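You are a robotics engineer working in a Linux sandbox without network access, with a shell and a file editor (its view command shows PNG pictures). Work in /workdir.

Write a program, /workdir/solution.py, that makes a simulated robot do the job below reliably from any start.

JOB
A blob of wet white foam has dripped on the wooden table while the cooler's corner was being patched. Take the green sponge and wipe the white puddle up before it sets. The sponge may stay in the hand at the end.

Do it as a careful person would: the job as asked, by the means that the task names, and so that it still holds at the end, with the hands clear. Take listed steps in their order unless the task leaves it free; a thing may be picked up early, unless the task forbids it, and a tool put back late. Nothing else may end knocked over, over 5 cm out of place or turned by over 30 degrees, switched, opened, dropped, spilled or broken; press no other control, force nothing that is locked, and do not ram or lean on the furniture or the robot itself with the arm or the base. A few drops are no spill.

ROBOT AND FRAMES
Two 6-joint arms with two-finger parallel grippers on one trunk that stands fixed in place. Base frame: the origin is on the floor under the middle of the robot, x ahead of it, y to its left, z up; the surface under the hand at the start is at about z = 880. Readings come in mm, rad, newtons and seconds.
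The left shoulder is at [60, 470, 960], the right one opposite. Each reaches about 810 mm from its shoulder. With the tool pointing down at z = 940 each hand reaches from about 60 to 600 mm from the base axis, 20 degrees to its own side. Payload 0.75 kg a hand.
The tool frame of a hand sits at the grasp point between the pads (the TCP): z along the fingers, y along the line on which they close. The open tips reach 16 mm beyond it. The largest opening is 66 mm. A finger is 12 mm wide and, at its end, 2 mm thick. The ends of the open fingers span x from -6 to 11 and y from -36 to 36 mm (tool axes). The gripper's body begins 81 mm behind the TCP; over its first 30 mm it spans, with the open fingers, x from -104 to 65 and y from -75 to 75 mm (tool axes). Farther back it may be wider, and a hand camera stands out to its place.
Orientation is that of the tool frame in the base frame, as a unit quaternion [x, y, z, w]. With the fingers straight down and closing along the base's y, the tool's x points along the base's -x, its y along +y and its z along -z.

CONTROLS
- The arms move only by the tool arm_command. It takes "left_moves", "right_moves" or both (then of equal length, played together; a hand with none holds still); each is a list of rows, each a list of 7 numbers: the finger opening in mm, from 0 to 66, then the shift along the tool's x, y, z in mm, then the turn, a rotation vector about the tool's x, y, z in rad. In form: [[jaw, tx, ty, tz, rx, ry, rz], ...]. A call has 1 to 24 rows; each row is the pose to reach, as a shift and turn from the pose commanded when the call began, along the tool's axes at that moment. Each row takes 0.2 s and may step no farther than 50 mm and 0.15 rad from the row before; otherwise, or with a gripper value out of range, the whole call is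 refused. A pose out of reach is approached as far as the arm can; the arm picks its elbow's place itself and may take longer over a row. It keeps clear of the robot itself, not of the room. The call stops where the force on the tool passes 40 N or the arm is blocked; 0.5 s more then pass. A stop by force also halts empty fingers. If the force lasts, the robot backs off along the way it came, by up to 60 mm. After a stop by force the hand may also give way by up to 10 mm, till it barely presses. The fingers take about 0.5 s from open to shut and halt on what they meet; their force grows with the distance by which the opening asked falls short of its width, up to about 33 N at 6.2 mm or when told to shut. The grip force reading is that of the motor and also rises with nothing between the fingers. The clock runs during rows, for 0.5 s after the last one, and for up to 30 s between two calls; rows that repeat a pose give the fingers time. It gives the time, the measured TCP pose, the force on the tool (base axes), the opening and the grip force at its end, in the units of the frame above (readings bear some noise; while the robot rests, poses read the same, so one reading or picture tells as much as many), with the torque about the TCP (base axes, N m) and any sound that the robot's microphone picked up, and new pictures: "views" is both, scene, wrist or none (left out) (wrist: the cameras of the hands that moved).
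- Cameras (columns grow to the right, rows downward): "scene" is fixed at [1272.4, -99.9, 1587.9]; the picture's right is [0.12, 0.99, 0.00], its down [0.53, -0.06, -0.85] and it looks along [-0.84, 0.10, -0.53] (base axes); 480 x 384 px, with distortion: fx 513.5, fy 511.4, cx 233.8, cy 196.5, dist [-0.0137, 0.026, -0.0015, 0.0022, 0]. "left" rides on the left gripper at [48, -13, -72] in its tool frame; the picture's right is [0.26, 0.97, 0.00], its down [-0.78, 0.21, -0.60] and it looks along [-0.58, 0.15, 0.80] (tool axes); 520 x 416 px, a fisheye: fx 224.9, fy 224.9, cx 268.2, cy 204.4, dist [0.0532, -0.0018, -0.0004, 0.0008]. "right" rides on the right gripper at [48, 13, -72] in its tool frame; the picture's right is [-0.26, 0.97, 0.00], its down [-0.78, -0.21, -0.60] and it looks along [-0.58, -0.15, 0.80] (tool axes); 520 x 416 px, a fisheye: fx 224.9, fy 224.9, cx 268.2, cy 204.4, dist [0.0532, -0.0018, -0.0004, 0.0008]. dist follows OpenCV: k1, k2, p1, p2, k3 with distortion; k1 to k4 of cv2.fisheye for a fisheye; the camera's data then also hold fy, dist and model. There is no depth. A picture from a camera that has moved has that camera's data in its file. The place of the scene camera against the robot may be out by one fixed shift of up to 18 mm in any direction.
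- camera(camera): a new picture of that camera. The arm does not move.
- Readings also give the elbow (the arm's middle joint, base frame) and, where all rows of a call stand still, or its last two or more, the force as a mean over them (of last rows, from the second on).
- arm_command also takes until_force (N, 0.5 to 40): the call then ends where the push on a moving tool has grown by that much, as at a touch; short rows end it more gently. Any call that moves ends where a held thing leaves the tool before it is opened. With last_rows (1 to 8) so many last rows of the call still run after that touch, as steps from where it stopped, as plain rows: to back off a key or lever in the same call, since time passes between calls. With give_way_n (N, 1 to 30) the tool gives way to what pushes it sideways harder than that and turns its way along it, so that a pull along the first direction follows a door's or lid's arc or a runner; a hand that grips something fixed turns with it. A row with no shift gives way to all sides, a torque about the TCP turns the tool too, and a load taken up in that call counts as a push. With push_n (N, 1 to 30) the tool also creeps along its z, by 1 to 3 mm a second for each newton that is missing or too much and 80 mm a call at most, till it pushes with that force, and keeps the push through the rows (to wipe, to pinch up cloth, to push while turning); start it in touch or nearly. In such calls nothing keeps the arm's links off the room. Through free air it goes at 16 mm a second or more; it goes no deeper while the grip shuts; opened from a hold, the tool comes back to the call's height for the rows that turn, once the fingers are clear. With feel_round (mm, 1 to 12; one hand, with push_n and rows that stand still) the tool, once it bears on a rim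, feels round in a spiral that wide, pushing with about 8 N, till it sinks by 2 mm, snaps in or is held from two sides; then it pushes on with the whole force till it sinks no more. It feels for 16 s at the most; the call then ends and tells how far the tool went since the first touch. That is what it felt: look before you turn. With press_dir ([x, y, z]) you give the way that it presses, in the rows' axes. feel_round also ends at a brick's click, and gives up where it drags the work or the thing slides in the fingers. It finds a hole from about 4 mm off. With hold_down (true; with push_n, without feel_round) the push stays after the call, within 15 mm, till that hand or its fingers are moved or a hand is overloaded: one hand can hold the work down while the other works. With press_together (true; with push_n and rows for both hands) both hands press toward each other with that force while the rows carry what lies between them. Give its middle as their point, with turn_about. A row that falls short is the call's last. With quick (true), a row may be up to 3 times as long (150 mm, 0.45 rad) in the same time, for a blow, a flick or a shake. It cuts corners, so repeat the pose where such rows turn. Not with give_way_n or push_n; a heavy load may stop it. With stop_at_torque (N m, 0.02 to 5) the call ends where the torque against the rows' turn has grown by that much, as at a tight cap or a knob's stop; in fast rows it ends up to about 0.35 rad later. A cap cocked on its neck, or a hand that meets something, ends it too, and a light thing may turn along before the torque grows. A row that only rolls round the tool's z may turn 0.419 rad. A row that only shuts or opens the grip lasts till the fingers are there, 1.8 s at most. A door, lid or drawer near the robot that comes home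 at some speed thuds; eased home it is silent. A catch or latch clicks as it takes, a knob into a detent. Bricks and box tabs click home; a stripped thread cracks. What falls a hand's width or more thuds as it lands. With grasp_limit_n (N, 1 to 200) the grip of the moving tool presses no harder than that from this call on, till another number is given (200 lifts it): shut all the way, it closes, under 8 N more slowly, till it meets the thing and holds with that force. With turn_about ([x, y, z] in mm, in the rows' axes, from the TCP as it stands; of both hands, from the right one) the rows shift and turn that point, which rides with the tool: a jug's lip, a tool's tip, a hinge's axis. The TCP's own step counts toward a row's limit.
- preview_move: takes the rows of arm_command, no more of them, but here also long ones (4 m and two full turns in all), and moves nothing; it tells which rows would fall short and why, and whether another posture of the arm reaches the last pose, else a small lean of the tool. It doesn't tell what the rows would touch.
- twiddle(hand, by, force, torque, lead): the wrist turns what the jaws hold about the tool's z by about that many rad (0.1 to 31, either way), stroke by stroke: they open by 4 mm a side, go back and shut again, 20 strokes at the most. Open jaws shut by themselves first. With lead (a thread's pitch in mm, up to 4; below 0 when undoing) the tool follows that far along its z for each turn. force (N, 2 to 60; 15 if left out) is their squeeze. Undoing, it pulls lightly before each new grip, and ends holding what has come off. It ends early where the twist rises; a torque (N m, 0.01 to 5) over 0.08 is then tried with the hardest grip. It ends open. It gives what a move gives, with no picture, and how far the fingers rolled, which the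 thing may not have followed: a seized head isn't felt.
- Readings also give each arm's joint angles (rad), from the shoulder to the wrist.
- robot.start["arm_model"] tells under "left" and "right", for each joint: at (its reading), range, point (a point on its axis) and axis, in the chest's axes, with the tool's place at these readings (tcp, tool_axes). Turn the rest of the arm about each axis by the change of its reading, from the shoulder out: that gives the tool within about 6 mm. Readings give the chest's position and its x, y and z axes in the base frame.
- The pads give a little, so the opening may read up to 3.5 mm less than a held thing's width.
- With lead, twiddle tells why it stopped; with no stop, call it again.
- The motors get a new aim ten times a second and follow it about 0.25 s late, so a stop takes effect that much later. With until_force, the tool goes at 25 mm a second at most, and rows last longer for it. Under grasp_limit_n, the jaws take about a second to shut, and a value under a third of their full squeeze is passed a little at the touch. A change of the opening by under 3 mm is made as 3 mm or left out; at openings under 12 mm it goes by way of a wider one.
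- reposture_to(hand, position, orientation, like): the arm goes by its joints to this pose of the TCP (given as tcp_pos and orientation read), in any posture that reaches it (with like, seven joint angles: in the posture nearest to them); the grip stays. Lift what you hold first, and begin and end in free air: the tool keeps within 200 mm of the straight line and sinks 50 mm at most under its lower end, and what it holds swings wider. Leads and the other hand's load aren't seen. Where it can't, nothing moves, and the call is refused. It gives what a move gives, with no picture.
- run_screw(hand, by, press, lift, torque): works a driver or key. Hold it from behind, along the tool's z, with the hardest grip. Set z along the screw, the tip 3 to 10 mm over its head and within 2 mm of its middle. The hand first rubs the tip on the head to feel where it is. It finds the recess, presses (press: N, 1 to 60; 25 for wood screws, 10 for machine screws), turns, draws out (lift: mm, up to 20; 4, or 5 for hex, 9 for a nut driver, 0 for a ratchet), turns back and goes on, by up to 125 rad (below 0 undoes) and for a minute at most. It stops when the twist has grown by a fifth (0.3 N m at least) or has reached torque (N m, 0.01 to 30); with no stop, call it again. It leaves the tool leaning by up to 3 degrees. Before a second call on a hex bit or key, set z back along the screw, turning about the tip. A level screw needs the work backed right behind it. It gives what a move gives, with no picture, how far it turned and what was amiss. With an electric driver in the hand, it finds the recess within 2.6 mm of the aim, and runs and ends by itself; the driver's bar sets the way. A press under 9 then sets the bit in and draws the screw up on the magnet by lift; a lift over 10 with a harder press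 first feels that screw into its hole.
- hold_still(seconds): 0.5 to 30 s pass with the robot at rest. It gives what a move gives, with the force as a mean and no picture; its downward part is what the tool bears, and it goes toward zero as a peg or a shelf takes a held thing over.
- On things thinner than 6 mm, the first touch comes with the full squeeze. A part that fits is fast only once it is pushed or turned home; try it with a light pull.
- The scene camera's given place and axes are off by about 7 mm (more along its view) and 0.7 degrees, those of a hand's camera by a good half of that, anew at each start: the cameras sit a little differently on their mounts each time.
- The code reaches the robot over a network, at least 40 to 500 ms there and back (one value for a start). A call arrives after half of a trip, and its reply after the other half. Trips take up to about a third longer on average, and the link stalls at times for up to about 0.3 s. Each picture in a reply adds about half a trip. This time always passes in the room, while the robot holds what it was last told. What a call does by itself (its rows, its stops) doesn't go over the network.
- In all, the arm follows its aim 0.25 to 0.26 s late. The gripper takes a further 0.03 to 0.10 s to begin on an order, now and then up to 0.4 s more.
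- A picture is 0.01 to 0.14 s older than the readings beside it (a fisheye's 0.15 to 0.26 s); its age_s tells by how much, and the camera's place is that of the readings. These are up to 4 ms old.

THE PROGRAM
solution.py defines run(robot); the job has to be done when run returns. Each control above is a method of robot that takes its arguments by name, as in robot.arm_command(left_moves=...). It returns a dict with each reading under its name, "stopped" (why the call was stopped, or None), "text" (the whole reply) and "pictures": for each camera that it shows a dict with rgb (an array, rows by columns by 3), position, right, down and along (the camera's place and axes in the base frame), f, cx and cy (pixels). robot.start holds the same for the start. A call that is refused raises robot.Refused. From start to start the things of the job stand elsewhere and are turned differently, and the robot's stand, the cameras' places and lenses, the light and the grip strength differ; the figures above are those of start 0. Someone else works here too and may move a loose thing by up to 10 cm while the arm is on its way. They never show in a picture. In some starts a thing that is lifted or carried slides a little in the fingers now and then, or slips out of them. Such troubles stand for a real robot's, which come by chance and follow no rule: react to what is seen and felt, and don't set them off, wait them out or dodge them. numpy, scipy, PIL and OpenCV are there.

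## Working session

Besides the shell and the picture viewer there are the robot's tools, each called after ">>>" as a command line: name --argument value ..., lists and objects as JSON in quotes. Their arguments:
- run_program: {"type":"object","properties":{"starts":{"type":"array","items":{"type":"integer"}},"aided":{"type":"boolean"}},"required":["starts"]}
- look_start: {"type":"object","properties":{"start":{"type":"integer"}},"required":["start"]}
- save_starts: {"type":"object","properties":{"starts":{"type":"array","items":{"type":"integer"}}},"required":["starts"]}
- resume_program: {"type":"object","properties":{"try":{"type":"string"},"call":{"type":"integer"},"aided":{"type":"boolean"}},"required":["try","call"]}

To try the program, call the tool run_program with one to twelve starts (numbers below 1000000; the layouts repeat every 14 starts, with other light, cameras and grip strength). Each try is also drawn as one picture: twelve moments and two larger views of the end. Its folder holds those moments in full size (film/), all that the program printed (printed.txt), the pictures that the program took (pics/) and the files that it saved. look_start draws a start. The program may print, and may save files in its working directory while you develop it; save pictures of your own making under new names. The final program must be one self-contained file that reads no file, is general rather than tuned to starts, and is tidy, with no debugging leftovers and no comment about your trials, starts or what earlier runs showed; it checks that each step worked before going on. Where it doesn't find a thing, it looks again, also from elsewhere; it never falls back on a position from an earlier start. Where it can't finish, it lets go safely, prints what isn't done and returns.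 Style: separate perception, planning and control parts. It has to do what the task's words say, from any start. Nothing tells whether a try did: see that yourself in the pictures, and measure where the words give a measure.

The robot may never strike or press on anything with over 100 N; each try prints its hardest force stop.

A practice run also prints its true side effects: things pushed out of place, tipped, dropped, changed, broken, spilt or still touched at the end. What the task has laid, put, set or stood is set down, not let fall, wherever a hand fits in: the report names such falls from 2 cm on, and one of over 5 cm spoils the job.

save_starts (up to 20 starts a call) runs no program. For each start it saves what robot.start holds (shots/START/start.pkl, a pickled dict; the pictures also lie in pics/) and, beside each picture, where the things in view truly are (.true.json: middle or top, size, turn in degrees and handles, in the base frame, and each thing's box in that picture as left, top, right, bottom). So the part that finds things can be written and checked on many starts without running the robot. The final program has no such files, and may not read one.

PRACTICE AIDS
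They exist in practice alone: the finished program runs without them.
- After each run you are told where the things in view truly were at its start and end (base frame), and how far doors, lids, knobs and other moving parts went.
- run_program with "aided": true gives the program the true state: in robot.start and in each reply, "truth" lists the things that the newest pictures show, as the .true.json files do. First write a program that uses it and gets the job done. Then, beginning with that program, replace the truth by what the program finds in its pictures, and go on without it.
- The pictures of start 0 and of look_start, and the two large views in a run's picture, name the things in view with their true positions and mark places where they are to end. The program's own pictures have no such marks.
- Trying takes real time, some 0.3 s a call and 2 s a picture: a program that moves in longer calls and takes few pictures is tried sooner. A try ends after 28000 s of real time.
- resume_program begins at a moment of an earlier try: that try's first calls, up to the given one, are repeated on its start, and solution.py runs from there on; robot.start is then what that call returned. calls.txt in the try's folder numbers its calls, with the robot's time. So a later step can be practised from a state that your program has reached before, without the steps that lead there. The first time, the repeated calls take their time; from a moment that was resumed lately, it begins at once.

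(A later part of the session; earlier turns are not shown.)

```bash
cd /workdir; wc -l dev/main.py; cat dev/main.py
```

```text
971 dev/main.py
"""Wipe the white foam puddle off the wooden table with the green sponge.

The puddle lies too far out for a hand that points straight down, so the sponge
is taken with a leaning hand. If the arm that can wipe cannot take the sponge as
it lies, the sponge is first set down where it can.

Lengths are in mm and angles in rad, in the base frame unless said otherwise.
"""
import re
from dataclasses import dataclass, replace

import cv2
import numpy as np
from scipy import ndimage
from scipy.optimize import least_squares
from scipy.spatial.transform import Rotation

UP = np.array([0.0, 0.0, 1.0])
LEVEL = Rotation.identity()
TABLE_Z = 880.0

SPONGE_SIZE = np.array([95.6, 64.6, 29.6])  # the box that bounds its outline
SPONGE_Z = TABLE_Z + 17.0                   # the height of that box's middle
FINGERTIPS = np.array([3.0, 0.0, 16.0])     # the point between them, tool frame
JAW_OPEN, JAW_GRIP = 66.0, 35.0


class Setback(Exception):
    """A step did not work, but may be tried again."""


class Failure(Exception):
    """The job cannot be finished."""


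# ------------------------------------------------------------------ geometry

@dataclass
class Pose:
    pos: np.ndarray
    rot: Rotation

    def shifted(self, shift):
        return Pose(self.pos + shift, self.rot)

    def at_height(self, z):
        return self.shifted((z - self.pos[2]) * UP)


def wrap(angle):
    return (angle + np.pi) % (2 * np.pi) - np.pi


def unit(vectors):
    return vectors / (np.linalg.norm(vectors, axis=-1, keepdims=True) + 1e-12)


def flat_distance(a, b):
    return np.linalg.norm((a - b)[..., :2], axis=-1)


def direction(heading):
    return np.stack([np.cos(heading), np.sin(heading), np.zeros_like(heading)], -1)


def yawed(heading):
    return Rotation.from_rotvec(heading * UP)


def tool_rotation(heading, lean):
    """Fingers leaning from straight down toward the heading, closing across it."""
    return Rotation.from_euler("ZY", [heading, np.pi - lean])


def fingertip(side):
    """The tip of the open left (1) or right (-1) finger, tool frame."""
    return FINGERTIPS + [0, side * JAW_OPEN / 2, 0]


def tilt_rotation(tilt):
    return Rotation.from_rotvec([tilt[0], tilt[1], 0.0])


# ---------------------------------------------------------------- perception

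CELL = 2.0
TABLE = np.stack(np.meshgrid(np.arange(140, 800, CELL), np.arange(-600, 600, CELL),
                             [TABLE_Z], indexing="ij"), -1)[:, :, 0]


@dataclass
class View:
    """A picture together with the camera that took it."""
    rgb: np.ndarray
    eye: np.ndarray
    axes: np.ndarray
    focal: np.ndarray
    centre: np.ndarray
    dist: np.ndarray
    fisheye: bool
    clear: np.ndarray   # 1 where the picture shows the room, 0 on the fingers and the lens's rim

    @classmethod
    def of(cls, picture):
        axes = np.column_stack([picture[key] for key in ("right", "down", "along")])
        rgb = np.asarray(picture["rgb"], np.uint8)
        return cls(rgb, np.array(picture["position"], float), Rotation.from_matrix(axes).as_matrix(),
                   np.array([picture["f"], picture["fy"]]), np.array([picture["cx"], picture["cy"]]),
                   np.array(picture["dist"], float), picture["model"] == "fisheye",
                   np.ones(rgb.shape[:2]))

    def placed(self, pose):
        """The view, given in the frame of a pose, in the frame around it."""
        return replace(self, eye=pose.pos + pose.rot.apply(self.eye),
                       axes=pose.rot.as_matrix() @ self.axes)

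    def _distort(self, flat):
        k = self.dist
        r2 = (flat ** 2).sum(-1, keepdims=True)
        if self.fisheye:
            return flat * (1 + r2 * (k[0] + r2 * (k[1] + r2 * (k[2] + r2 * k[3]))))
        tangential = k[[3, 2]]
        radial = 1 + r2 * (k[0] + r2 * (k[1] + r2 * k[4]))
        return flat * (radial + 2 * (flat @ tangential)[..., None]) + r2 * tangential

    def project(self, points):
        local = (points - self.eye) @ self.axes
        side, depth = local[..., :2], local[..., 2:]
        if self.fisheye:
            flat = unit(side) * np.arctan2(np.linalg.norm(side, axis=-1, keepdims=True), depth)
        else:
            flat = side / np.maximum(depth, 1.0)
        return self._distort(flat) * self.focal + self.centre

    def rays(self, pixels):
        seen = (pixels - self.centre) / self.focal
        flat = seen
        for _ in range(15):
            flat = flat + seen - self._distort(flat)
        radius = np.linalg.norm(flat, axis=-1, keepdims=True)
        angle = radius if self.fisheye else np.arctan(radius)
        return np.concatenate([unit(flat) * np.sin(angle), np.cos(angle)], -1) @ self.axes.T

    def table_colours(self):
        """Hue, saturation and value at each cell of TABLE; black out of view."""
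        pixels = self.project(TABLE).clip(-10, 1e4).astype(np.float32)
        top = cv2.remap(cv2.GaussianBlur(self.rgb, (0, 0), 0.7), pixels, None, cv2.INTER_LINEAR)
        return np.moveaxis(cv2.cvtColor(top, cv2.COLOR_RGB2HSV).astype(float), -1, 0)


def on_plane(eye, ray, z):
    return eye + ray * (z - eye[2]) / min(ray[2], -1e-3)


def sample(image, pixels):
    return ndimage.map_coordinates(image, [pixels[..., 1], pixels[..., 0]], order=1)


def grown(mask, by):
    """A mask over TABLE, widened by so many mm."""
    return cv2.distanceTransform((~mask).astype(np.uint8), cv2.DIST_L2, 5) * CELL <= by


def is_wood(hue, saturation, value):
    return (hue >= 3) & (hue <= 24) & (saturation > 85) & (value > 60)


def is_green(rgb):
    red, green, blue = np.moveaxis(cv2.GaussianBlur(rgb.astype(np.float32), (0, 0), 0.8), -1, 0)
    least = np.minimum(0.06 * (green + 12), 10)
    return ndimage.binary_opening(green - np.maximum(red, blue) > least, np.ones((3, 3)))


LENS_RIM = 1.19     # the radius of a fisheye's picture, in focal lengths

# The outline of an open finger's end as the hand's camera sees it, tool frame.
FINGER = np.array([[13.7, 43.5, -9], [8.4, 33.5, 16], [8.4, 33, 16], [-1.8, 33, 16], [-6.4, 33, -9]])


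def finger_edges():
    """Points on the outline of both fingers' ends, and the way it runs there."""
    points, ways = [], []
    for sign in (-1, 1):
        corners = FINGER * [1, sign, 1]
        for index, shares in ((0, np.linspace(0.06, 0.94, 10)), (2, np.linspace(0.15, 0.85, 6)),
                              (3, np.linspace(0.06, 0.94, 10))):
            edge = corners[index + 1] - corners[index]
            points += [corners[index] + share * edge for share in shares]
            ways += [-sign * unit(edge)] * len(shares)
    return np.array(points), np.array(ways)


def clear_pixels(view):
    """The pixels within the lens's rim and off the open fingers; view in the tool frame."""
    back = np.linspace(0, 3.6, 12)[:, None]
    outline = np.r_[FINGER[1] + back[::-1] * (FINGER[0] - FINGER[1]),
                    FINGER[3] + back * (FINGER[4] - FINGER[3])]
    polygons = [view.project(outline * [1, sign, 1]).round().astype(np.int32) for sign in (-1, 1)]
    lens = cv2.circle(np.zeros(view.rgb.shape[:2]), view.centre.round().astype(int).tolist(),
                      int(LENS_RIM * view.focal[0]), 1.0, cv2.FILLED)
    return cv2.erode(cv2.fillPoly(lens, polygons, 0.0), np.ones((7, 7)))


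def locate_eye(view):
    """Where a hand's camera truly sits, told by the open fingers; tool frame."""
    light = cv2.GaussianBlur(view.rgb[..., :2].max(-1).astype(np.float32), (0, 0), 0.7)
    points, ways = finger_edges()
    along = unit(view.project(points + ways) - view.project(points))
    outward = along[:, ::-1] * [1, -1]

    span = np.arange(-14.0, 14.1)
    shifts = np.stack(np.meshgrid(span, span, span[::2]), -1).reshape(-1, 3)
    pixels, log = view.project(points - shifts[:, None]), np.log(light + 25)
    contrast = sample(log, pixels + 2.5 * outward) - sample(log, pixels - 2.5 * outward)
    shift = shifts[contrast.clip(-0.3, 0.8).mean(1).argmax()]

    steps = np.arange(-4, 4.01, 0.25)
    for _ in range(2):
        pixels = view.project(points - shift)
        profiles = sample(light, pixels[:, None] + outward[:, None] * steps[:, None])
        dark, bright = profiles[:, :4].mean(1), profiles[:, -4:].mean(1)
        finger = ((bright[:, None] - profiles) / (bright - dark + 1e-6)[:, None]).clip(0, 1)
        edges = pixels + outward * (0.25 * finger.sum(1) - 4.125)[:, None]
        clear = bright > 1.5 * dark + 10
        shift = least_squares(
            lambda s: np.r_[((view.project(points - s) - edges) * outward).sum(1)[clear], 0.05 * s],
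            shift, loss="soft_l1", f_scale=0.4).x
    return view.eye + shift if clear.mean() >= 0.9 else None


@dataclass
class Sponge:
    centre: np.ndarray
    yaw: float          # of its long axis
    tilt: np.ndarray    # how far the camera that saw it leans from its readings
    misfit: float = 0.0  # pixels between the outline seen and that of the box


def sponge_hull():
    """Points that span the sponge, a box with rounded corners, about its middle."""
    radius, bevel = 8.1, 0.7
    half = SPONGE_SIZE / 2
    points = []
    for quarter, signs in enumerate(((1, 1), (-1, 1), (-1, -1), (1, -1))):
        corner = np.append((half[:2] - radius) * signs, 0.0)
        arc = direction((quarter + np.linspace(0, 1, 5)) * np.pi / 2)
        for z in (-1, 1):
            points += [corner + radius * arc + z * (half[2] - bevel) * UP,
                       corner + (radius - bevel) * arc + z * half[2] * UP]
    return np.concatenate(points)


SPONGE_HULL = sponge_hull()


def outline_rays(view, blob):
    """Rays through the edge of a green blob, where it borders on the reddish wood."""
    contours = cv2.findContours(blob.astype(np.uint8), cv2.RETR_EXTERNAL, cv2.CHAIN_APPROX_NONE)[0]
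    edge = ndimage.gaussian_filter1d(max(contours, key=len)[:, 0].astype(float), 1.5, 0, mode="wrap")
    outward = unit(ndimage.gaussian_filter1d(edge, 3, 0, order=1, mode="wrap"))[:, ::-1] * [-1, 1]
    outward *= np.sign(((edge - edge.mean(0)) * outward).sum())

    pixels = edge[:, None] + outward[:, None] * np.arange(-4, 4.01, 0.25)[:, None]
    red, green = (sample(view.rgb[..., c].astype(float), pixels) for c in (0, 1))
    profiles = ndimage.gaussian_filter1d(green - red, 1.5, 0, mode="wrap")
    inner, outer = profiles[:, 2:7].mean(1)[:, None], profiles[:, -5:].mean(1)[:, None]
    inside = ((profiles - outer) / (inner - outer + 1e-6)).clip(0, 1)[:, 6:-3]
    edge = edge + outward * (0.25 * inside.sum(1) - 2.625)[:, None]

    free = (outer[:, 0] < np.minimum(-4, inner[:, 0] - 12)) & (sample(view.clear, pixels).min(1) > 0.99)
    return view.rays(edge[free][::2])


def outline_gaps(eye, rays, hull):
    """How far each ray passes outside the outline of a convex body, in rad."""
    axis = unit(rays.mean(0))
    across = unit(np.cross(axis, [0.3, 0.5, 0.8]))
    frame = np.column_stack([across, np.cross(axis, across), axis])
    seen, body = ((v @ frame)[:, :2] / (v @ axis)[:, None] for v in (rays, hull - eye))
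    corners = body[cv2.convexHull(1000 * body.astype(np.float32), returnPoints=False)[:, 0]]
    normals = unit(np.roll(corners, -1, 0) - corners)[:, ::-1] * [1, -1]
    return (seen @ normals.T - (corners * normals).sum(1)).max(1)


def fit_sponge(view, pivot, rays, guess):
    """Fit the box to an outline. A hand's camera may lean about the pivot, its TCP."""
    slack = np.array([0.03, 0.03, 10.0] if view.fisheye else [1e-4, 1e-4, 0.1])

    def residuals(x):
        lean = tilt_rotation(x[:2]).as_matrix()
        hull = SPONGE_HULL @ yawed(x[5]).as_matrix().T + x[2:5]
        gaps = outline_gaps(pivot + lean @ (view.eye - pivot), rays @ lean.T, hull)
        return np.r_[view.focal[0] * gaps, np.r_[x[:2] - guess.tilt, x[4] - SPONGE_Z] / slack]

    fit = least_squares(residuals, np.r_[guess.tilt, guess.centre, guess.yaw], max_nfev=40,
                        x_scale=[0.01, 0.01, 1, 1, 1, 0.01], loss="soft_l1", f_scale=0.5)
    return Sponge(fit.x[2:5], fit.x[5], fit.x[:2], np.abs(fit.fun[:-3]).clip(0, 4).mean())


def find_sponge(view, pivot, guess=None):
    """The sponge lying flat on the table, or None."""
    labels, _ = ndimage.label(is_green(view.rgb))
    areas = np.bincount(labels.ravel())[1:]
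    for index in np.argsort(-areas)[:4]:
        blob = labels == index + 1
        ray = view.rays(np.array(ndimage.center_of_mass(blob))[::-1])
        centre = on_plane(view.eye, ray, SPONGE_Z)
        face = areas[index] * (np.linalg.norm(centre - view.eye) / view.focal[0]) ** 2
        if not (1200 < face < 14000 and 120 < centre[0] < 800 and abs(centre[1]) < 650):
            continue
        rays = outline_rays(view, blob)
        if len(rays) < 15:
            continue
        guesses = [guess] if guess else [Sponge(centre, yaw, np.zeros(2))
                                         for yaw in np.arange(4) * np.pi / 4]
        sponge = min((fit_sponge(view, pivot, rays, g) for g in guesses), key=lambda s: s.misfit)
        if (sponge.misfit < 1.2 and np.linalg.norm(sponge.tilt) < 0.16
                and abs(sponge.centre[2] - SPONGE_Z) < 28):
            return sponge
    return None


@dataclass
class Puddle:
    centre: np.ndarray
    radius: float
    contrast: float     # how clearly its rim stands out from the wood


def find_puddle(view):
    """The clearest rounded white blob with a sharp rim and wood all round, or None."""
    hue, saturation, value = view.table_colours()
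    wood = is_wood(hue, saturation, value)
    paleness = np.where(value > 100, 255 - saturation, 0)
    rim_contrast = ndimage.grey_dilation(paleness, 7) - ndimage.grey_erosion(paleness, 7)
    found = []
    for limit in (25, 40, 55, 70):
        labels, _ = ndimage.label(ndimage.binary_opening(paleness > 255 - limit, iterations=2))
        areas = np.bincount(labels.ravel()) * CELL ** 2
        for label in np.flatnonzero((areas > 2000) & (areas < 9500)):
            blob = labels == label
            cells = TABLE[blob]
            narrow, wide = 2 * np.sqrt(np.linalg.eigvalsh(np.cov(cells[:, :2].T)))
            box = np.add(cv2.minAreaRect(cells[:, :2].astype(np.float32))[1], CELL)
            if wide > 1.6 * narrow or not 0.92 * np.pi * narrow * wide < areas[label] < 0.86 * box.prod():
                continue
            around = grown(blob, 22) & ~grown(blob, 10)
            rim = grown(blob, CELL) & ~blob
            contrast = np.percentile(rim_contrast[rim], 25)
            if (wood[around].mean() > 0.65 and (value[around] > 60).mean() > 0.9 and contrast > 50
                    and value[blob].mean() > 0.95 * np.median(value[around])):
                found.append(Puddle(cells.mean(0), wide, contrast))
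    return max(found, key=lambda puddle: puddle.contrast, default=None)


def intersect_sightings(sightings):
    """A spot on the table and the hand's tilt, from (TCP, eye, spot as seen) at two ranges."""
    def residuals(x):
        lean = tilt_rotation(x[2:])
        errors = [lean.apply(unit(spot - eye)) - unit([*x[:2], TABLE_Z] - tcp - lean.apply(eye - tcp))
< truncated lines 363-662 >
....apply(shift)
        return Pose(tip - rot.apply(fingertip(side)), rot)

    def shows_load(self):
        """Whether the newest picture shows the sponge between the fingers."""
        view = self.tool_view()
        pixels = view.project(FINGERTIPS + np.mgrid[0:1, -10:11:4, -6:7:3].reshape(3, -1).T)
        return sample(is_green(view.rgb).astype(float), pixels).mean() > 0.6

    def over(self, spot, rot, z):
        """The pose at that height which puts the held sponge over a spot."""
        return Pose(spot - rot.apply(self.load), rot).at_height(z)

    def press_down(self, squeeze):
        """Lower the held sponge until the table keeps the hand that many mm above its aim."""
        self.move(self.aim.at_height(GRIP_Z + 14), step=15.0)
        friction = self.pose.pos[2] - self.aim.pos[2]
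        while self.pose.pos[2] - self.aim.pos[2] < friction + squeeze:
            if self.aim.pos[2] < GRIP_Z - 50:
                raise Setback("the sponge does not meet the table")
            self.move(self.aim.shifted(-max(7.0, self.pose.pos[2] - GRIP_Z - 6) * UP), step=10.0)

    def rise(self, height):
        self.try_move(self.aim.at_height(max(self.aim.pos[2], GRIP_Z + height)), step=18.0)

    def put_down(self):
        """Set the sponge down and rise; gives it as it then lies, or None if it is out of sight."""
        self.press_down(2.0)
        closing = self.pose.rot.apply([0, 1, 0])
        guess = Sponge(self.pose.pos + self.pose.rot.apply(self.load), np.arctan2(-closing[0], closing[1]), np.zeros(2))
        self.grasp = None
        down = self.pose.pos[2] - 6.0
        for attempt in range(10):
            for opening in (56.0, 60.0, 63.0, JAW_OPEN):
                self.set_jaw(opening, look=opening == JAW_OPEN)
            lying = self.sight_sponge(guess)
            self.move(self.aim.at_height(GRIP_Z + 60), step=10.0, look=True)
            left = self.sight_sponge(lying or guess)
            if left and np.linalg.norm(left.tilt - (lying or left).tilt) < 0.04:
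                self.rise(HOVER_HEIGHT)
                return left
            self.move(self.aim.at_height(down), step=12.0)
            self.set_jaw((52.0, 40.0)[attempt % 2])
        raise Failure("the sponge clings to a finger")


class Job:
    """The steps of the job, each checked before the next."""

    def __init__(self, robot):
        self.robot = robot
        self.hands = {side: Hand(robot, side) for side in ("left", "right")}
        self.arms = [hand.arm for hand in self.hands.values()]
        self.overview = [View.of(robot.start["pictures"]["scene"]),
                         *(hand.view() for hand in self.hands.values())]
        self.sponge = self.puddle = self.wiper = None
        self.wiping_tilt = np.zeros(2)

    def do(self):
        self.sponge = self.search("sponge", lambda view: find_sponge(view, view.eye), self.overview)
        self.puddle = self.search("puddle", find_puddle, self.overview)
        surveyed, target, rounds = False, None, 0
        for _ in range(16):
            try:
                carrier = next((hand for hand in self.hands.values() if hand.grasp), None)
                if not surveyed:
                    self.survey()
                    surveyed, target = True, self.puddle.centre
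                elif carrier is None:
                    self.pick_up()
                elif carrier is not self.wiper or carrier.grasp.lean not in self.leans:
                    self.hand_over(carrier)
                else:
                    self.wipe(target, 10.0 + 3.0 * rounds)
                    leftovers = self.inspect()
                    if len(leftovers) * CELL ** 2 < 30:
                        return
                    rounds += 1
                    if rounds == 3:
                        raise Failure("the table still looks pale where the puddle was")
                    offset = leftovers.mean(0) - self.puddle.centre
                    target = self.puddle.centre + unit(offset) * min(np.linalg.norm(offset), 14.0)
            except Setback as setback:
                print(f"Trying again: {setback}.")
                self.recover()
        raise Failure("too many setbacks")

    @property
    def leans(self):
        leans = usable_leans(self.wiper.arm, self.puddle)
        if not leans:
            raise Failure("the puddle lies out of reach")
        return leans

    def make_room(self, hand):
        """Take the other hand out of the way."""
        for other in self.hands.values():
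            rest = other.arm.rest_pose()
            if other is not hand and flat_distance(other.aim.pos, rest.pos) > 30:
                other.move(rest, step=45.0)

    def search(self, name, find, views=()):
        """Find a thing in the given views, else in new ones from one place after another."""
        def all_views():
            yield from views
            yield View.of(self.robot.camera(camera="scene")["pictures"]["scene"])
            for hand in self.hands.values():
                self.make_room(hand)
                for pose in hand.arm.lookouts():
                    if hand.try_move(pose, look=True):
                        yield hand.view()
                yield View.of(self.robot.camera(camera="scene")["pictures"]["scene"])

        for view in all_views():
            found = find(view)
            if found:
                return found
        raise Failure(f"the {name} is nowhere to be seen")

    def survey(self):
        """Choose the wiping hand and measure the puddle with its camera."""
        self.wiper = self.hands[choose_wiper(self.arms, self.sponge, self.puddle).side]
        self.measure_puddle()
        if not self.wiper.arm.wiping_leans(self.puddle, GOOD_MARGIN):
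            better = self.hands[choose_wiper(self.arms, self.sponge, self.puddle).side]
            if better is not self.wiper:
                self.wiper = better
                self.measure_puddle()

    def measure_puddle(self):
        """Look at the puddle from far and near on one line of sight, in the wiping posture."""
        hand = self.wiper
        self.make_room(hand)
        heading, lean = hand.arm.bearing(self.puddle.centre), WIPING_LEANS[0]
        rot = tool_rotation(heading, lean)
        sight = tool_rotation(heading, lean + 0.21).apply(UP)
        goal = Pose(self.puddle.centre - 300 * sight - rot.apply([48, 0, -72]), rot)
        sightings = []
        for _ in range(2):
            hand.move(goal, look=True)
            view = hand.view()
            seen = find_puddle(view)
            if seen is None:
                self.puddle = self.search("puddle", find_puddle)
                raise Setback("the puddle is not where it seemed to be")
            sightings.append((hand.pose.pos, view.eye, seen.centre))
            goal = hand.aim.shifted(seen.centre - 150 * unit(seen.centre - view.eye) - view.eye)
        centre, self.wiping_tilt = intersect_sightings(sightings)
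        self.puddle = replace(seen, centre=centre)

    def pick_up(self):
        grasp = self.approach()
        hand = self.hands[grasp.arm.side]
        self.straddle(hand, grasp)
        pose = hand.pose
        hand.load = (tilt_rotation(self.sponge.tilt) * pose.rot).inv().apply(self.sponge.centre - pose.pos)
        hand.set_jaw(JAW_GRIP)
        hand.grasp = grasp
        hand.check_grip()
        hand.move(hand.aim.at_height(pose.pos[2] + CARRY_HEIGHT), step=18.0, look=True)
        if not hand.shows_load():
            raise Setback("the sponge is not between the fingers")

    def approach(self):
        """Hover behind the sponge and look at it, until a grasp holds for what is seen."""
        for _ in range(4):
            grasp = choose_grasp(self.arms, self.wiper.arm, self.sponge, self.leans)
            hand = self.hands[grasp.arm.side]
            self.make_room(hand)
            spot = self.sponge.centre - 35 * direction(grasp.heading)
            spot -= 22 * direction(hand.arm.bearing(spot))
            hand.move(Pose(spot, tool_rotation(grasp.heading, grasp.lean)).at_height(GRIP_Z + HOVER_HEIGHT),
                      look=True)
            expected, seen = self.sponge, hand.sight_sponge()
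            self.sponge = seen or self.search("sponge", lambda view: find_sponge(view, view.eye))
            if seen:
                seen.yaw = grasp.heading + wrap(2 * (seen.yaw - grasp.heading)) / 2
                if (flat_distance(seen.centre, expected.centre) < 55 and abs(seen.yaw - grasp.heading) < 0.3
                        and hand.arm.grasp_margin(seen.centre, seen.yaw, grasp.lean) >= LEAST_MARGIN):
                    return replace(grasp, heading=seen.yaw)
        raise Setback("the sponge does not stay where it was seen")

    def straddle(self, hand, grasp):
        """Bring the open fingers down on both sides of the sponge, which they barely clear.

        The hand is rolled, so that one finger can be laid against the sponge first.
        That leaves all the play to the other finger as the hand rolls back.
        """
        side = grasp.near_side(self.sponge)

        def goal(gap, height, roll=ENTRY_ROLL):
            return hand.finger_goal(self.sponge, grasp, side, gap, height, roll)

        def go(*stages):
            poses = [hand.aim]
            for pose, step in stages:
                poses += hand.arm.path(poses[-1], pose, step)
            hand.pass_through(poses[1:], look=True)
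            seen = hand.sight_sponge(self.sponge)
            if seen is None or flat_distance(seen.centre, self.sponge.centre) > 20:
                raise Setback("the sponge has moved or tilted")
            self.sponge = seen
            return hand.finger_place(seen, side)[1:]

        for stage in ((22.0, 38.0), (17.0, 19.0), (8.0, 6.0)):
            gap, height = go((goal(*stage), 12.0))
        self.flat = self.sponge
        for _ in range(4):
            gap, height = go((goal(min(gap, 4.0), -3.0), 5.0), (goal(-1.0, -3.0), 5.0))
            if gap < 1.8:
                break
        if not (-2.5 < gap < 1.8 and height < 1.0):
            raise Setback("the first finger does not get to the sponge's side")
        height = min(height, -3.0)
        gap, height = go((goal(gap - 3.0, height, 0.13), 1.5), (goal(gap - 4.0, height - 4.0, 0.0), 2.0))
        if np.linalg.norm(self.sponge.tilt - self.flat.tilt) > 0.06 or abs(gap) > 3.0:
            raise Setback("a finger has caught on the sponge")
        for _ in range(3):
            hand.move(hand.aim.shifted(-(GRIP_DEPTH + height) * UP), step=8.0)
            height = hand.offset(FINGERTIPS, self.sponge)[2]
            if height < 2.5 - GRIP_DEPTH:
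                return
        raise Setback("the fingers do not get down beside the sponge")

    def hand_over(self, hand):
        """Set the sponge down where the wiping hand can take it."""
        spot, heading = choose_handover(hand.grasp, self.wiper.arm, self.leans[0], self.puddle,
                                        table_clearance(self.overview))
        rot = tilt_rotation(self.sponge.tilt).inv() * tool_rotation(heading, hand.grasp.lean)
        hand.move(hand.over(spot, rot, GRIP_Z + CARRY_HEIGHT), step=25.0)
        self.sponge = hand.put_down()

    def wiping_rotation(self):
        heading = self.wiper.arm.bearing(self.puddle.centre)
        return heading, tilt_rotation(self.wiping_tilt).inv() * tool_rotation(heading, self.wiper.grasp.lean)

    def wipe(self, centre, squeeze):
        """Rub the sponge to and fro. The soft arm trails its aim, so each stroke aims farther."""
        hand = self.wiper
        heading, rot = self.wiping_rotation()
        strokes = list(wiping_strokes(centre, heading))
        hand.move(hand.over(strokes[0][0], rot, GRIP_Z + CARRY_HEIGHT), step=25.0)
        hand.press_down(squeeze)
        z, across = hand.aim.pos[2], direction(heading + np.pi / 2)
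        leads = [10 * across, -10 * across]
        pitch, cut_short = 0.0, 0
        for number, ends in enumerate(strokes):
            sag = (rot * hand.pose.rot.inv()).as_rotvec() @ across
            pitch = np.clip(pitch + 0.5 * sag, -0.09, 0.09)
            turn = Rotation.from_rotvec(pitch * across) * rot
            start, end = (hand.over(spot, rot, z).pos for spot in ends)
            lead = leads[number % 2]
            first, last = Pose(start + lead, turn), Pose(end + lead, turn)
            through = hand.follow(hand.arm.path(hand.aim, first, 18.0) + hand.arm.path(first, last, 18.0))
            hand.check_grip()
            if through:
                lead += 0.7 * (end - hand.pose.pos) * [1, 1, 0]
                lead *= min(1.0, 28.0 / np.linalg.norm(lead))
            else:
                cut_short += 1
                z += 3.0
                if cut_short > 3:
                    raise Setback("the strokes are stopped again and again")
        hand.move(hand.aim.at_height(GRIP_Z + CARRY_HEIGHT), step=18.0)

    def inspect(self):
        """Look past the sponge at the wiped spot, from either side."""
        hand = self.wiper
        heading, rot = self.wiping_rotation()
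        views = []
        outward = np.sign(hand.arm.shoulder[1])
        for ahead, aside in ((-50, 135), (-5, -135)):
            spot = self.puddle.centre + yawed(heading).apply([ahead, outward * aside, 0])
            hand.move(hand.over(spot, rot, GRIP_Z + CARRY_HEIGHT), step=30.0, look=True)
            views.append(hand.view(self.wiping_tilt))
        if not hand.shows_load():
            raise Setback("the sponge is not between the fingers")
        return find_leftovers(views, self.puddle)

    def recover(self):
        """Get the hands clear of the table, and open one that has lost the sponge."""
        for hand in self.hands.values():
            lost = hand.pose
            if hand.aim.pos[2] < GRIP_Z + CARRY_HEIGHT - 5:
                hand.rise(CARRY_HEIGHT if hand.grasp else HOVER_HEIGHT)
            if hand.grasp and not hand.squeezing:
                closing = lost.rot.apply([0, 1, 0])
                self.sponge = Sponge(lost.pos + lost.rot.apply(hand.load),
                                     np.arctan2(-closing[0], closing[1]), np.zeros(2))
                hand.grasp = None
                hand.set_jaw(JAW_OPEN)

    def let_go(self):
        """Leave the sponge on the table and the hands above it."""
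        for hand in self.hands.values():
            try:
                if hand.grasp and hand.squeezing:
                    hand.put_down()
                else:
                    hand.rise(HOVER_HEIGHT)
            except (Setback, self.robot.Refused) as trouble:
                print(f"The {hand.side} hand stays as it is: {trouble}.")


def run(robot):
    job = Job(robot)
    try:
        job.do()
        print("The puddle is wiped up; the sponge is still in the hand.")
    except (Failure, Setback, robot.Refused) as reason:
        job.let_go()
        print(f"Not done: the puddle is not known to be wiped up, because {reason}.")
```

```bash
cd /workdir; cat dev/hook.py; echo ------; cat dev/x3.py; echo ------; cat dev/tr.sh; echo -----; cat dev/summ.py; echo ----; cat dev/bad.py; echo ---; cat dev/exp.py; ls runs
```

```text
# ---- development hook
import pickle as _pk, inspect as _ins, traceback as _tb
_LOG=[]; _TXT=[]
np.set_printoptions(precision=1,suppress=True,linewidth=200)
def _note(*a): _TXT.append(' '.join(str(x) for x in a))
class _Spy:
    def __init__(s,robot): s._r=robot
    def __getattr__(s,k): return getattr(s._r,k)
    def arm_command(s,**kw):
        r=s._r.arm_command(**kw); fr=_ins.stack(0); self=fr[1].frame.f_locals['self']; side=self.side; rows=kw[side+'_moves']
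        aim=Pose(self.aim.pos+self.aim.rot.apply(rows[-1][1:4]),self.aim.rot*Rotation.from_rotvec(rows[-1][4:]))
        tag='/'.join(f.function for f in fr[2:8][::-1] if f.function not in('move','try_move','pass_through','run','_run','do','<module>','_run_code','_run_module_as_main','_w'))
        _LOG.append(dict({k:v for k,v in r.items() if k!='text'},tag=tag,side=side,aim=(aim.pos,aim.rot.as_quat()),eyes=list(self.eyes)))
        t=[x for x in r.get('truth',[]) if x['name']=='sponge']; p=np.array(r[side+'_tcp_pos']); q=Rotation.from_quat(r[side+'_orientation'])
        _note(len(_LOG),'%.1f'%r['time_s'],side[0],tag,'aim',aim.pos,'err',p-aim.pos,'rot',np.degrees((q*aim.rot.inv()).as_rotvec()),'F',np.array(r[side+'_wrist_force']),'jaw',r[side+'_opening'],r[side+'_grip_force'],'STOP %s'%r['stopped'][:70] if r['stopped'] else 'REACH' if any('out of reach' in k for k in r) else '',('T %s %s'%(t[0]['centre'],t[0]['top_z'])) if t else '')
        return r
_ss=Hand.sight_sponge
def _s(self,guess=None):
    x=_ss(self,guess); _note('     sponge',None if x is None else (x.centre,'%.1f'%np.degrees(x.yaw),np.degrees(x.tilt),'%.2f'%x.misfit),'eyes',len(self.eyes))
    if x:
        y=yawed(-x.yaw).apply((tilt_rotation(x.tilt)*self.pose.rot).apply([0,1,0]))
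        _note('     A',self.finger_place(x,1 if y[2]<0 else -1),'tw %.1f ro %.1f'%(np.degrees(-y[0]),np.degrees(y[2])))
    return x
Hand.sight_sponge=_s
_is=intersect_sightings
def intersect_sightings(s):
    x=_is(s); _note('     puddle',[k[2] for k in s],'->',x[0],np.degrees(x[1])); return x
_fl=find_leftovers
def find_leftovers(v,p):
    x=_fl(v,p); _note('     leftovers',len(x)*4,x.mean(0) if len(x) else '')
    ims=[cv2.cvtColor(np.moveaxis(w.table_colours(),0,-1).astype(np.uint8),cv2.COLOR_HSV2BGR) for w in v]
    i,j=int((p.centre[0]-140)/2),int((p.centre[1]+600)/2)
    for im in ims:
        cv2.circle(im,(j,i),int(p.radius/2+15),(255,0,0),1)
    for c in x: ims[-1][int((c[0]-140)/2),int((c[1]+600)/2)]=(255,0,255)
    cv2.imwrite('left_%03d.png'%len(_LOG),np.hstack([im[max(i-60,0):i+60,j-60:j+60][::-1,::-1] for im in ims]))
    return x
_run=run
def run(robot):
    try: _run(_Spy(robot))
    except Exception: _note(_tb.format_exc()); raise
    finally:
        _pk.dump(_LOG,open('log.pkl','wb')); open('trace.txt','w').write('\n'.join(_TXT)+'\n')
        print('calls',len(_LOG),'t',_LOG[-1]['time_s'] if _LOG else 0)
------


def _run(robot):
    job=Job(robot)
    job.sponge=job.search("sponge", lambda view: find_sponge(view, view.eye), job.overview)
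    job.puddle=job.search("puddle", find_puddle, job.overview)
    job.survey(); out=[]
    try:
      for k in range(3):
        grasp=job.approach(); hand=job.hands[grasp.arm.side]
        try:
            job.straddle(hand,grasp); hand.follow([hand.aim],look=True); hand.sight_sponge(job.sponge)
            out.append('ok%d'%[x for x in hand.reply['truth'] if x['name']=='sponge'][0]['top_z'])
        except Setback as s: out.append(f'[{len(_LOG)} {s}]')
        hand.move(hand.aim.at_height(GRIP_Z+HOVER_HEIGHT),step=14.0)
    except Failure as f: out.append(str(f))
    print(*out)
------
#!/bin/bash
# compact trace: tr.sh run from to
cat /workdir/runs/$1/trace.txt | awk '/^[0-9]/{sub(/pick_up\//,""); sub(/straddle\//,""); sub(/ rot \[[^]]*\]/,""); sub(/ F \[[^]]*\]/,""); sub(/ jaw 6[56].[0-9] [0-9.]*/,""); gsub(/\.0,/,","); gsub(/ +/," "); printf "\n%s",$0; next} {gsub(/array/,""); gsub(/ +/," "); sub(/eyes [0-9]/,""); sub(/sponge \(\(\[[^]]*\]\),/,"sp"); printf "%s",$0}' | sed -n "$(( ${2:-1} + 1 )),$(( ${3:-999} + 1 ))p" | cut -c1-${W:-200}; echo
-----
import sys,glob,pickle,re,numpy as np
from scipy.spatial.transform import Rotation as R
np.set_printoptions(precision=0,suppress=True,linewidth=200)
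for d in sorted(glob.glob('/workdir/runs/%s_*'%sys.argv[1]),key=lambda d:int(d.split('start')[1])):
    L=pickle.load(open(d+'/log.pkl','rb')); T=open(d+'/trace.txt').read()
    # in-hand drift of the sponge (aided runs only)
    drift=[];ref=None; first=None; moved=0
    for r in L:
        s=r['side']; t=[x for x in r.get('truth',[]) if x['name']=='sponge']
        if not t: continue
        c=np.array(t[0]['centre'])
        if first is None: first=c
        if not drift and ref is None and 'straddle' in r['tag']: moved=max(moved,np.linalg.norm(c-first))
        if r[s+'_grip_force']>2:
            q=R.from_quat(r[s+'_orientation']).inv().apply(c-r[s+'_tcp_pos'])
            if ref is None: ref=q; drift.append(0)
            if 'wipe' not in r['tag']: drift[-1]=max(drift[-1],np.linalg.norm(q-ref))
        else: ref=None
    pud=re.findall(r'-> \[(.*?)\] \[(.*?)\]',T); lo=re.findall(r'leftovers (\d+)',T)
    gf=[r[r['side']+'_grip_force'] for r in L if r['tag'].endswith('wipe')]
    print(d.split('/')[-1],'t%.0f'%L[-1]['time_s'],''.join(sorted(set(r['side'][0] for r in L if 'straddle' in r['tag']))),'puddle',[' '.join(p[0].split()[:2]) for p in pud],'left',lo,'drift',np.array(drift),'moved %.0f'%moved,'steers',T.count('offset'),'stops',T.count('STOP'),'gf %.1f-%.1f'%(min(gf,default=0),max(gf,default=0)),'|',' '.join(l[14:60].strip() for l in open(d+'/printed.txt') if 'Trying' in l), 'NOT DONE' if 'Not done' in open(d+'/printed.txt').read() else '')
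----
import pickle,cv2,numpy as np,sys
ims=[]
for a in sys.argv[1:]:
    run,_,k=a.partition(':')
    L=pickle.load(open(f'/workdir/runs/{run}/log.pkl','rb'))
    T=open(f'/workdir/runs/{run}/trace.txt').read().split('\n')
    bad=[int(T[i-1].split()[0]) for i,l in enumerate(T) if 'sponge None' in l]
    k=int(k) if k else bad[0]
    r=L[k-1]; im=r['pictures'][r['side']]['rgb'][...,::-1].copy()
    cv2.putText(im,f'{run}:{k}',(5,18),0,0.55,(0,255,255),2); ims.append(im)
while len(ims)%3: ims.append(np.zeros_like(ims[0]))
cv2.imwrite('/workdir/pics/m.png',np.vstack([np.hstack(ims[i:i+3]) for i in range(0,len(ims),3)]))
---


# ---- experiment helpers
def resumed(robot, run, call):
    L=_pk.load(open(f'/workdir/runs/{run}/log.pkl','rb')); r=L[call-1]
    st=_pk.load(open('/workdir/shots/%d/start.pkl'%(int(run.split('start')[1])%28),'rb'))
    robot.start.setdefault('arm_model',st['arm_model'])
    h=Hand(robot,r['side']); h.aim=Pose(r['aim'][0],Rotation.from_quat(r['aim'][1])); h.eyes=list(r['eyes'])*3
    return h
002_start4
003_start4
004_start4
005_start4
006_start22
006_start4
006_start7
006_start9
007_start2
009_start0
009_start4
010_start1
010_start3
010_start4
010_start5
010_start6
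010_start7
011_start9
012_start1
012_start10
012_start11
012_start12
012_start13
012_start14
012_start15
012_start16
012_start2
012_start8
013_start1
014_start1
015_start1
015_start10
015_start11
015_start15
016_start1
017_start1
018_start15
019_start11
020_start10
020_start11
020_start15
021_start1
021_start10
021_start11
021_start14
022_start10
022_start11
022_start12
022_start14
022_start8
```

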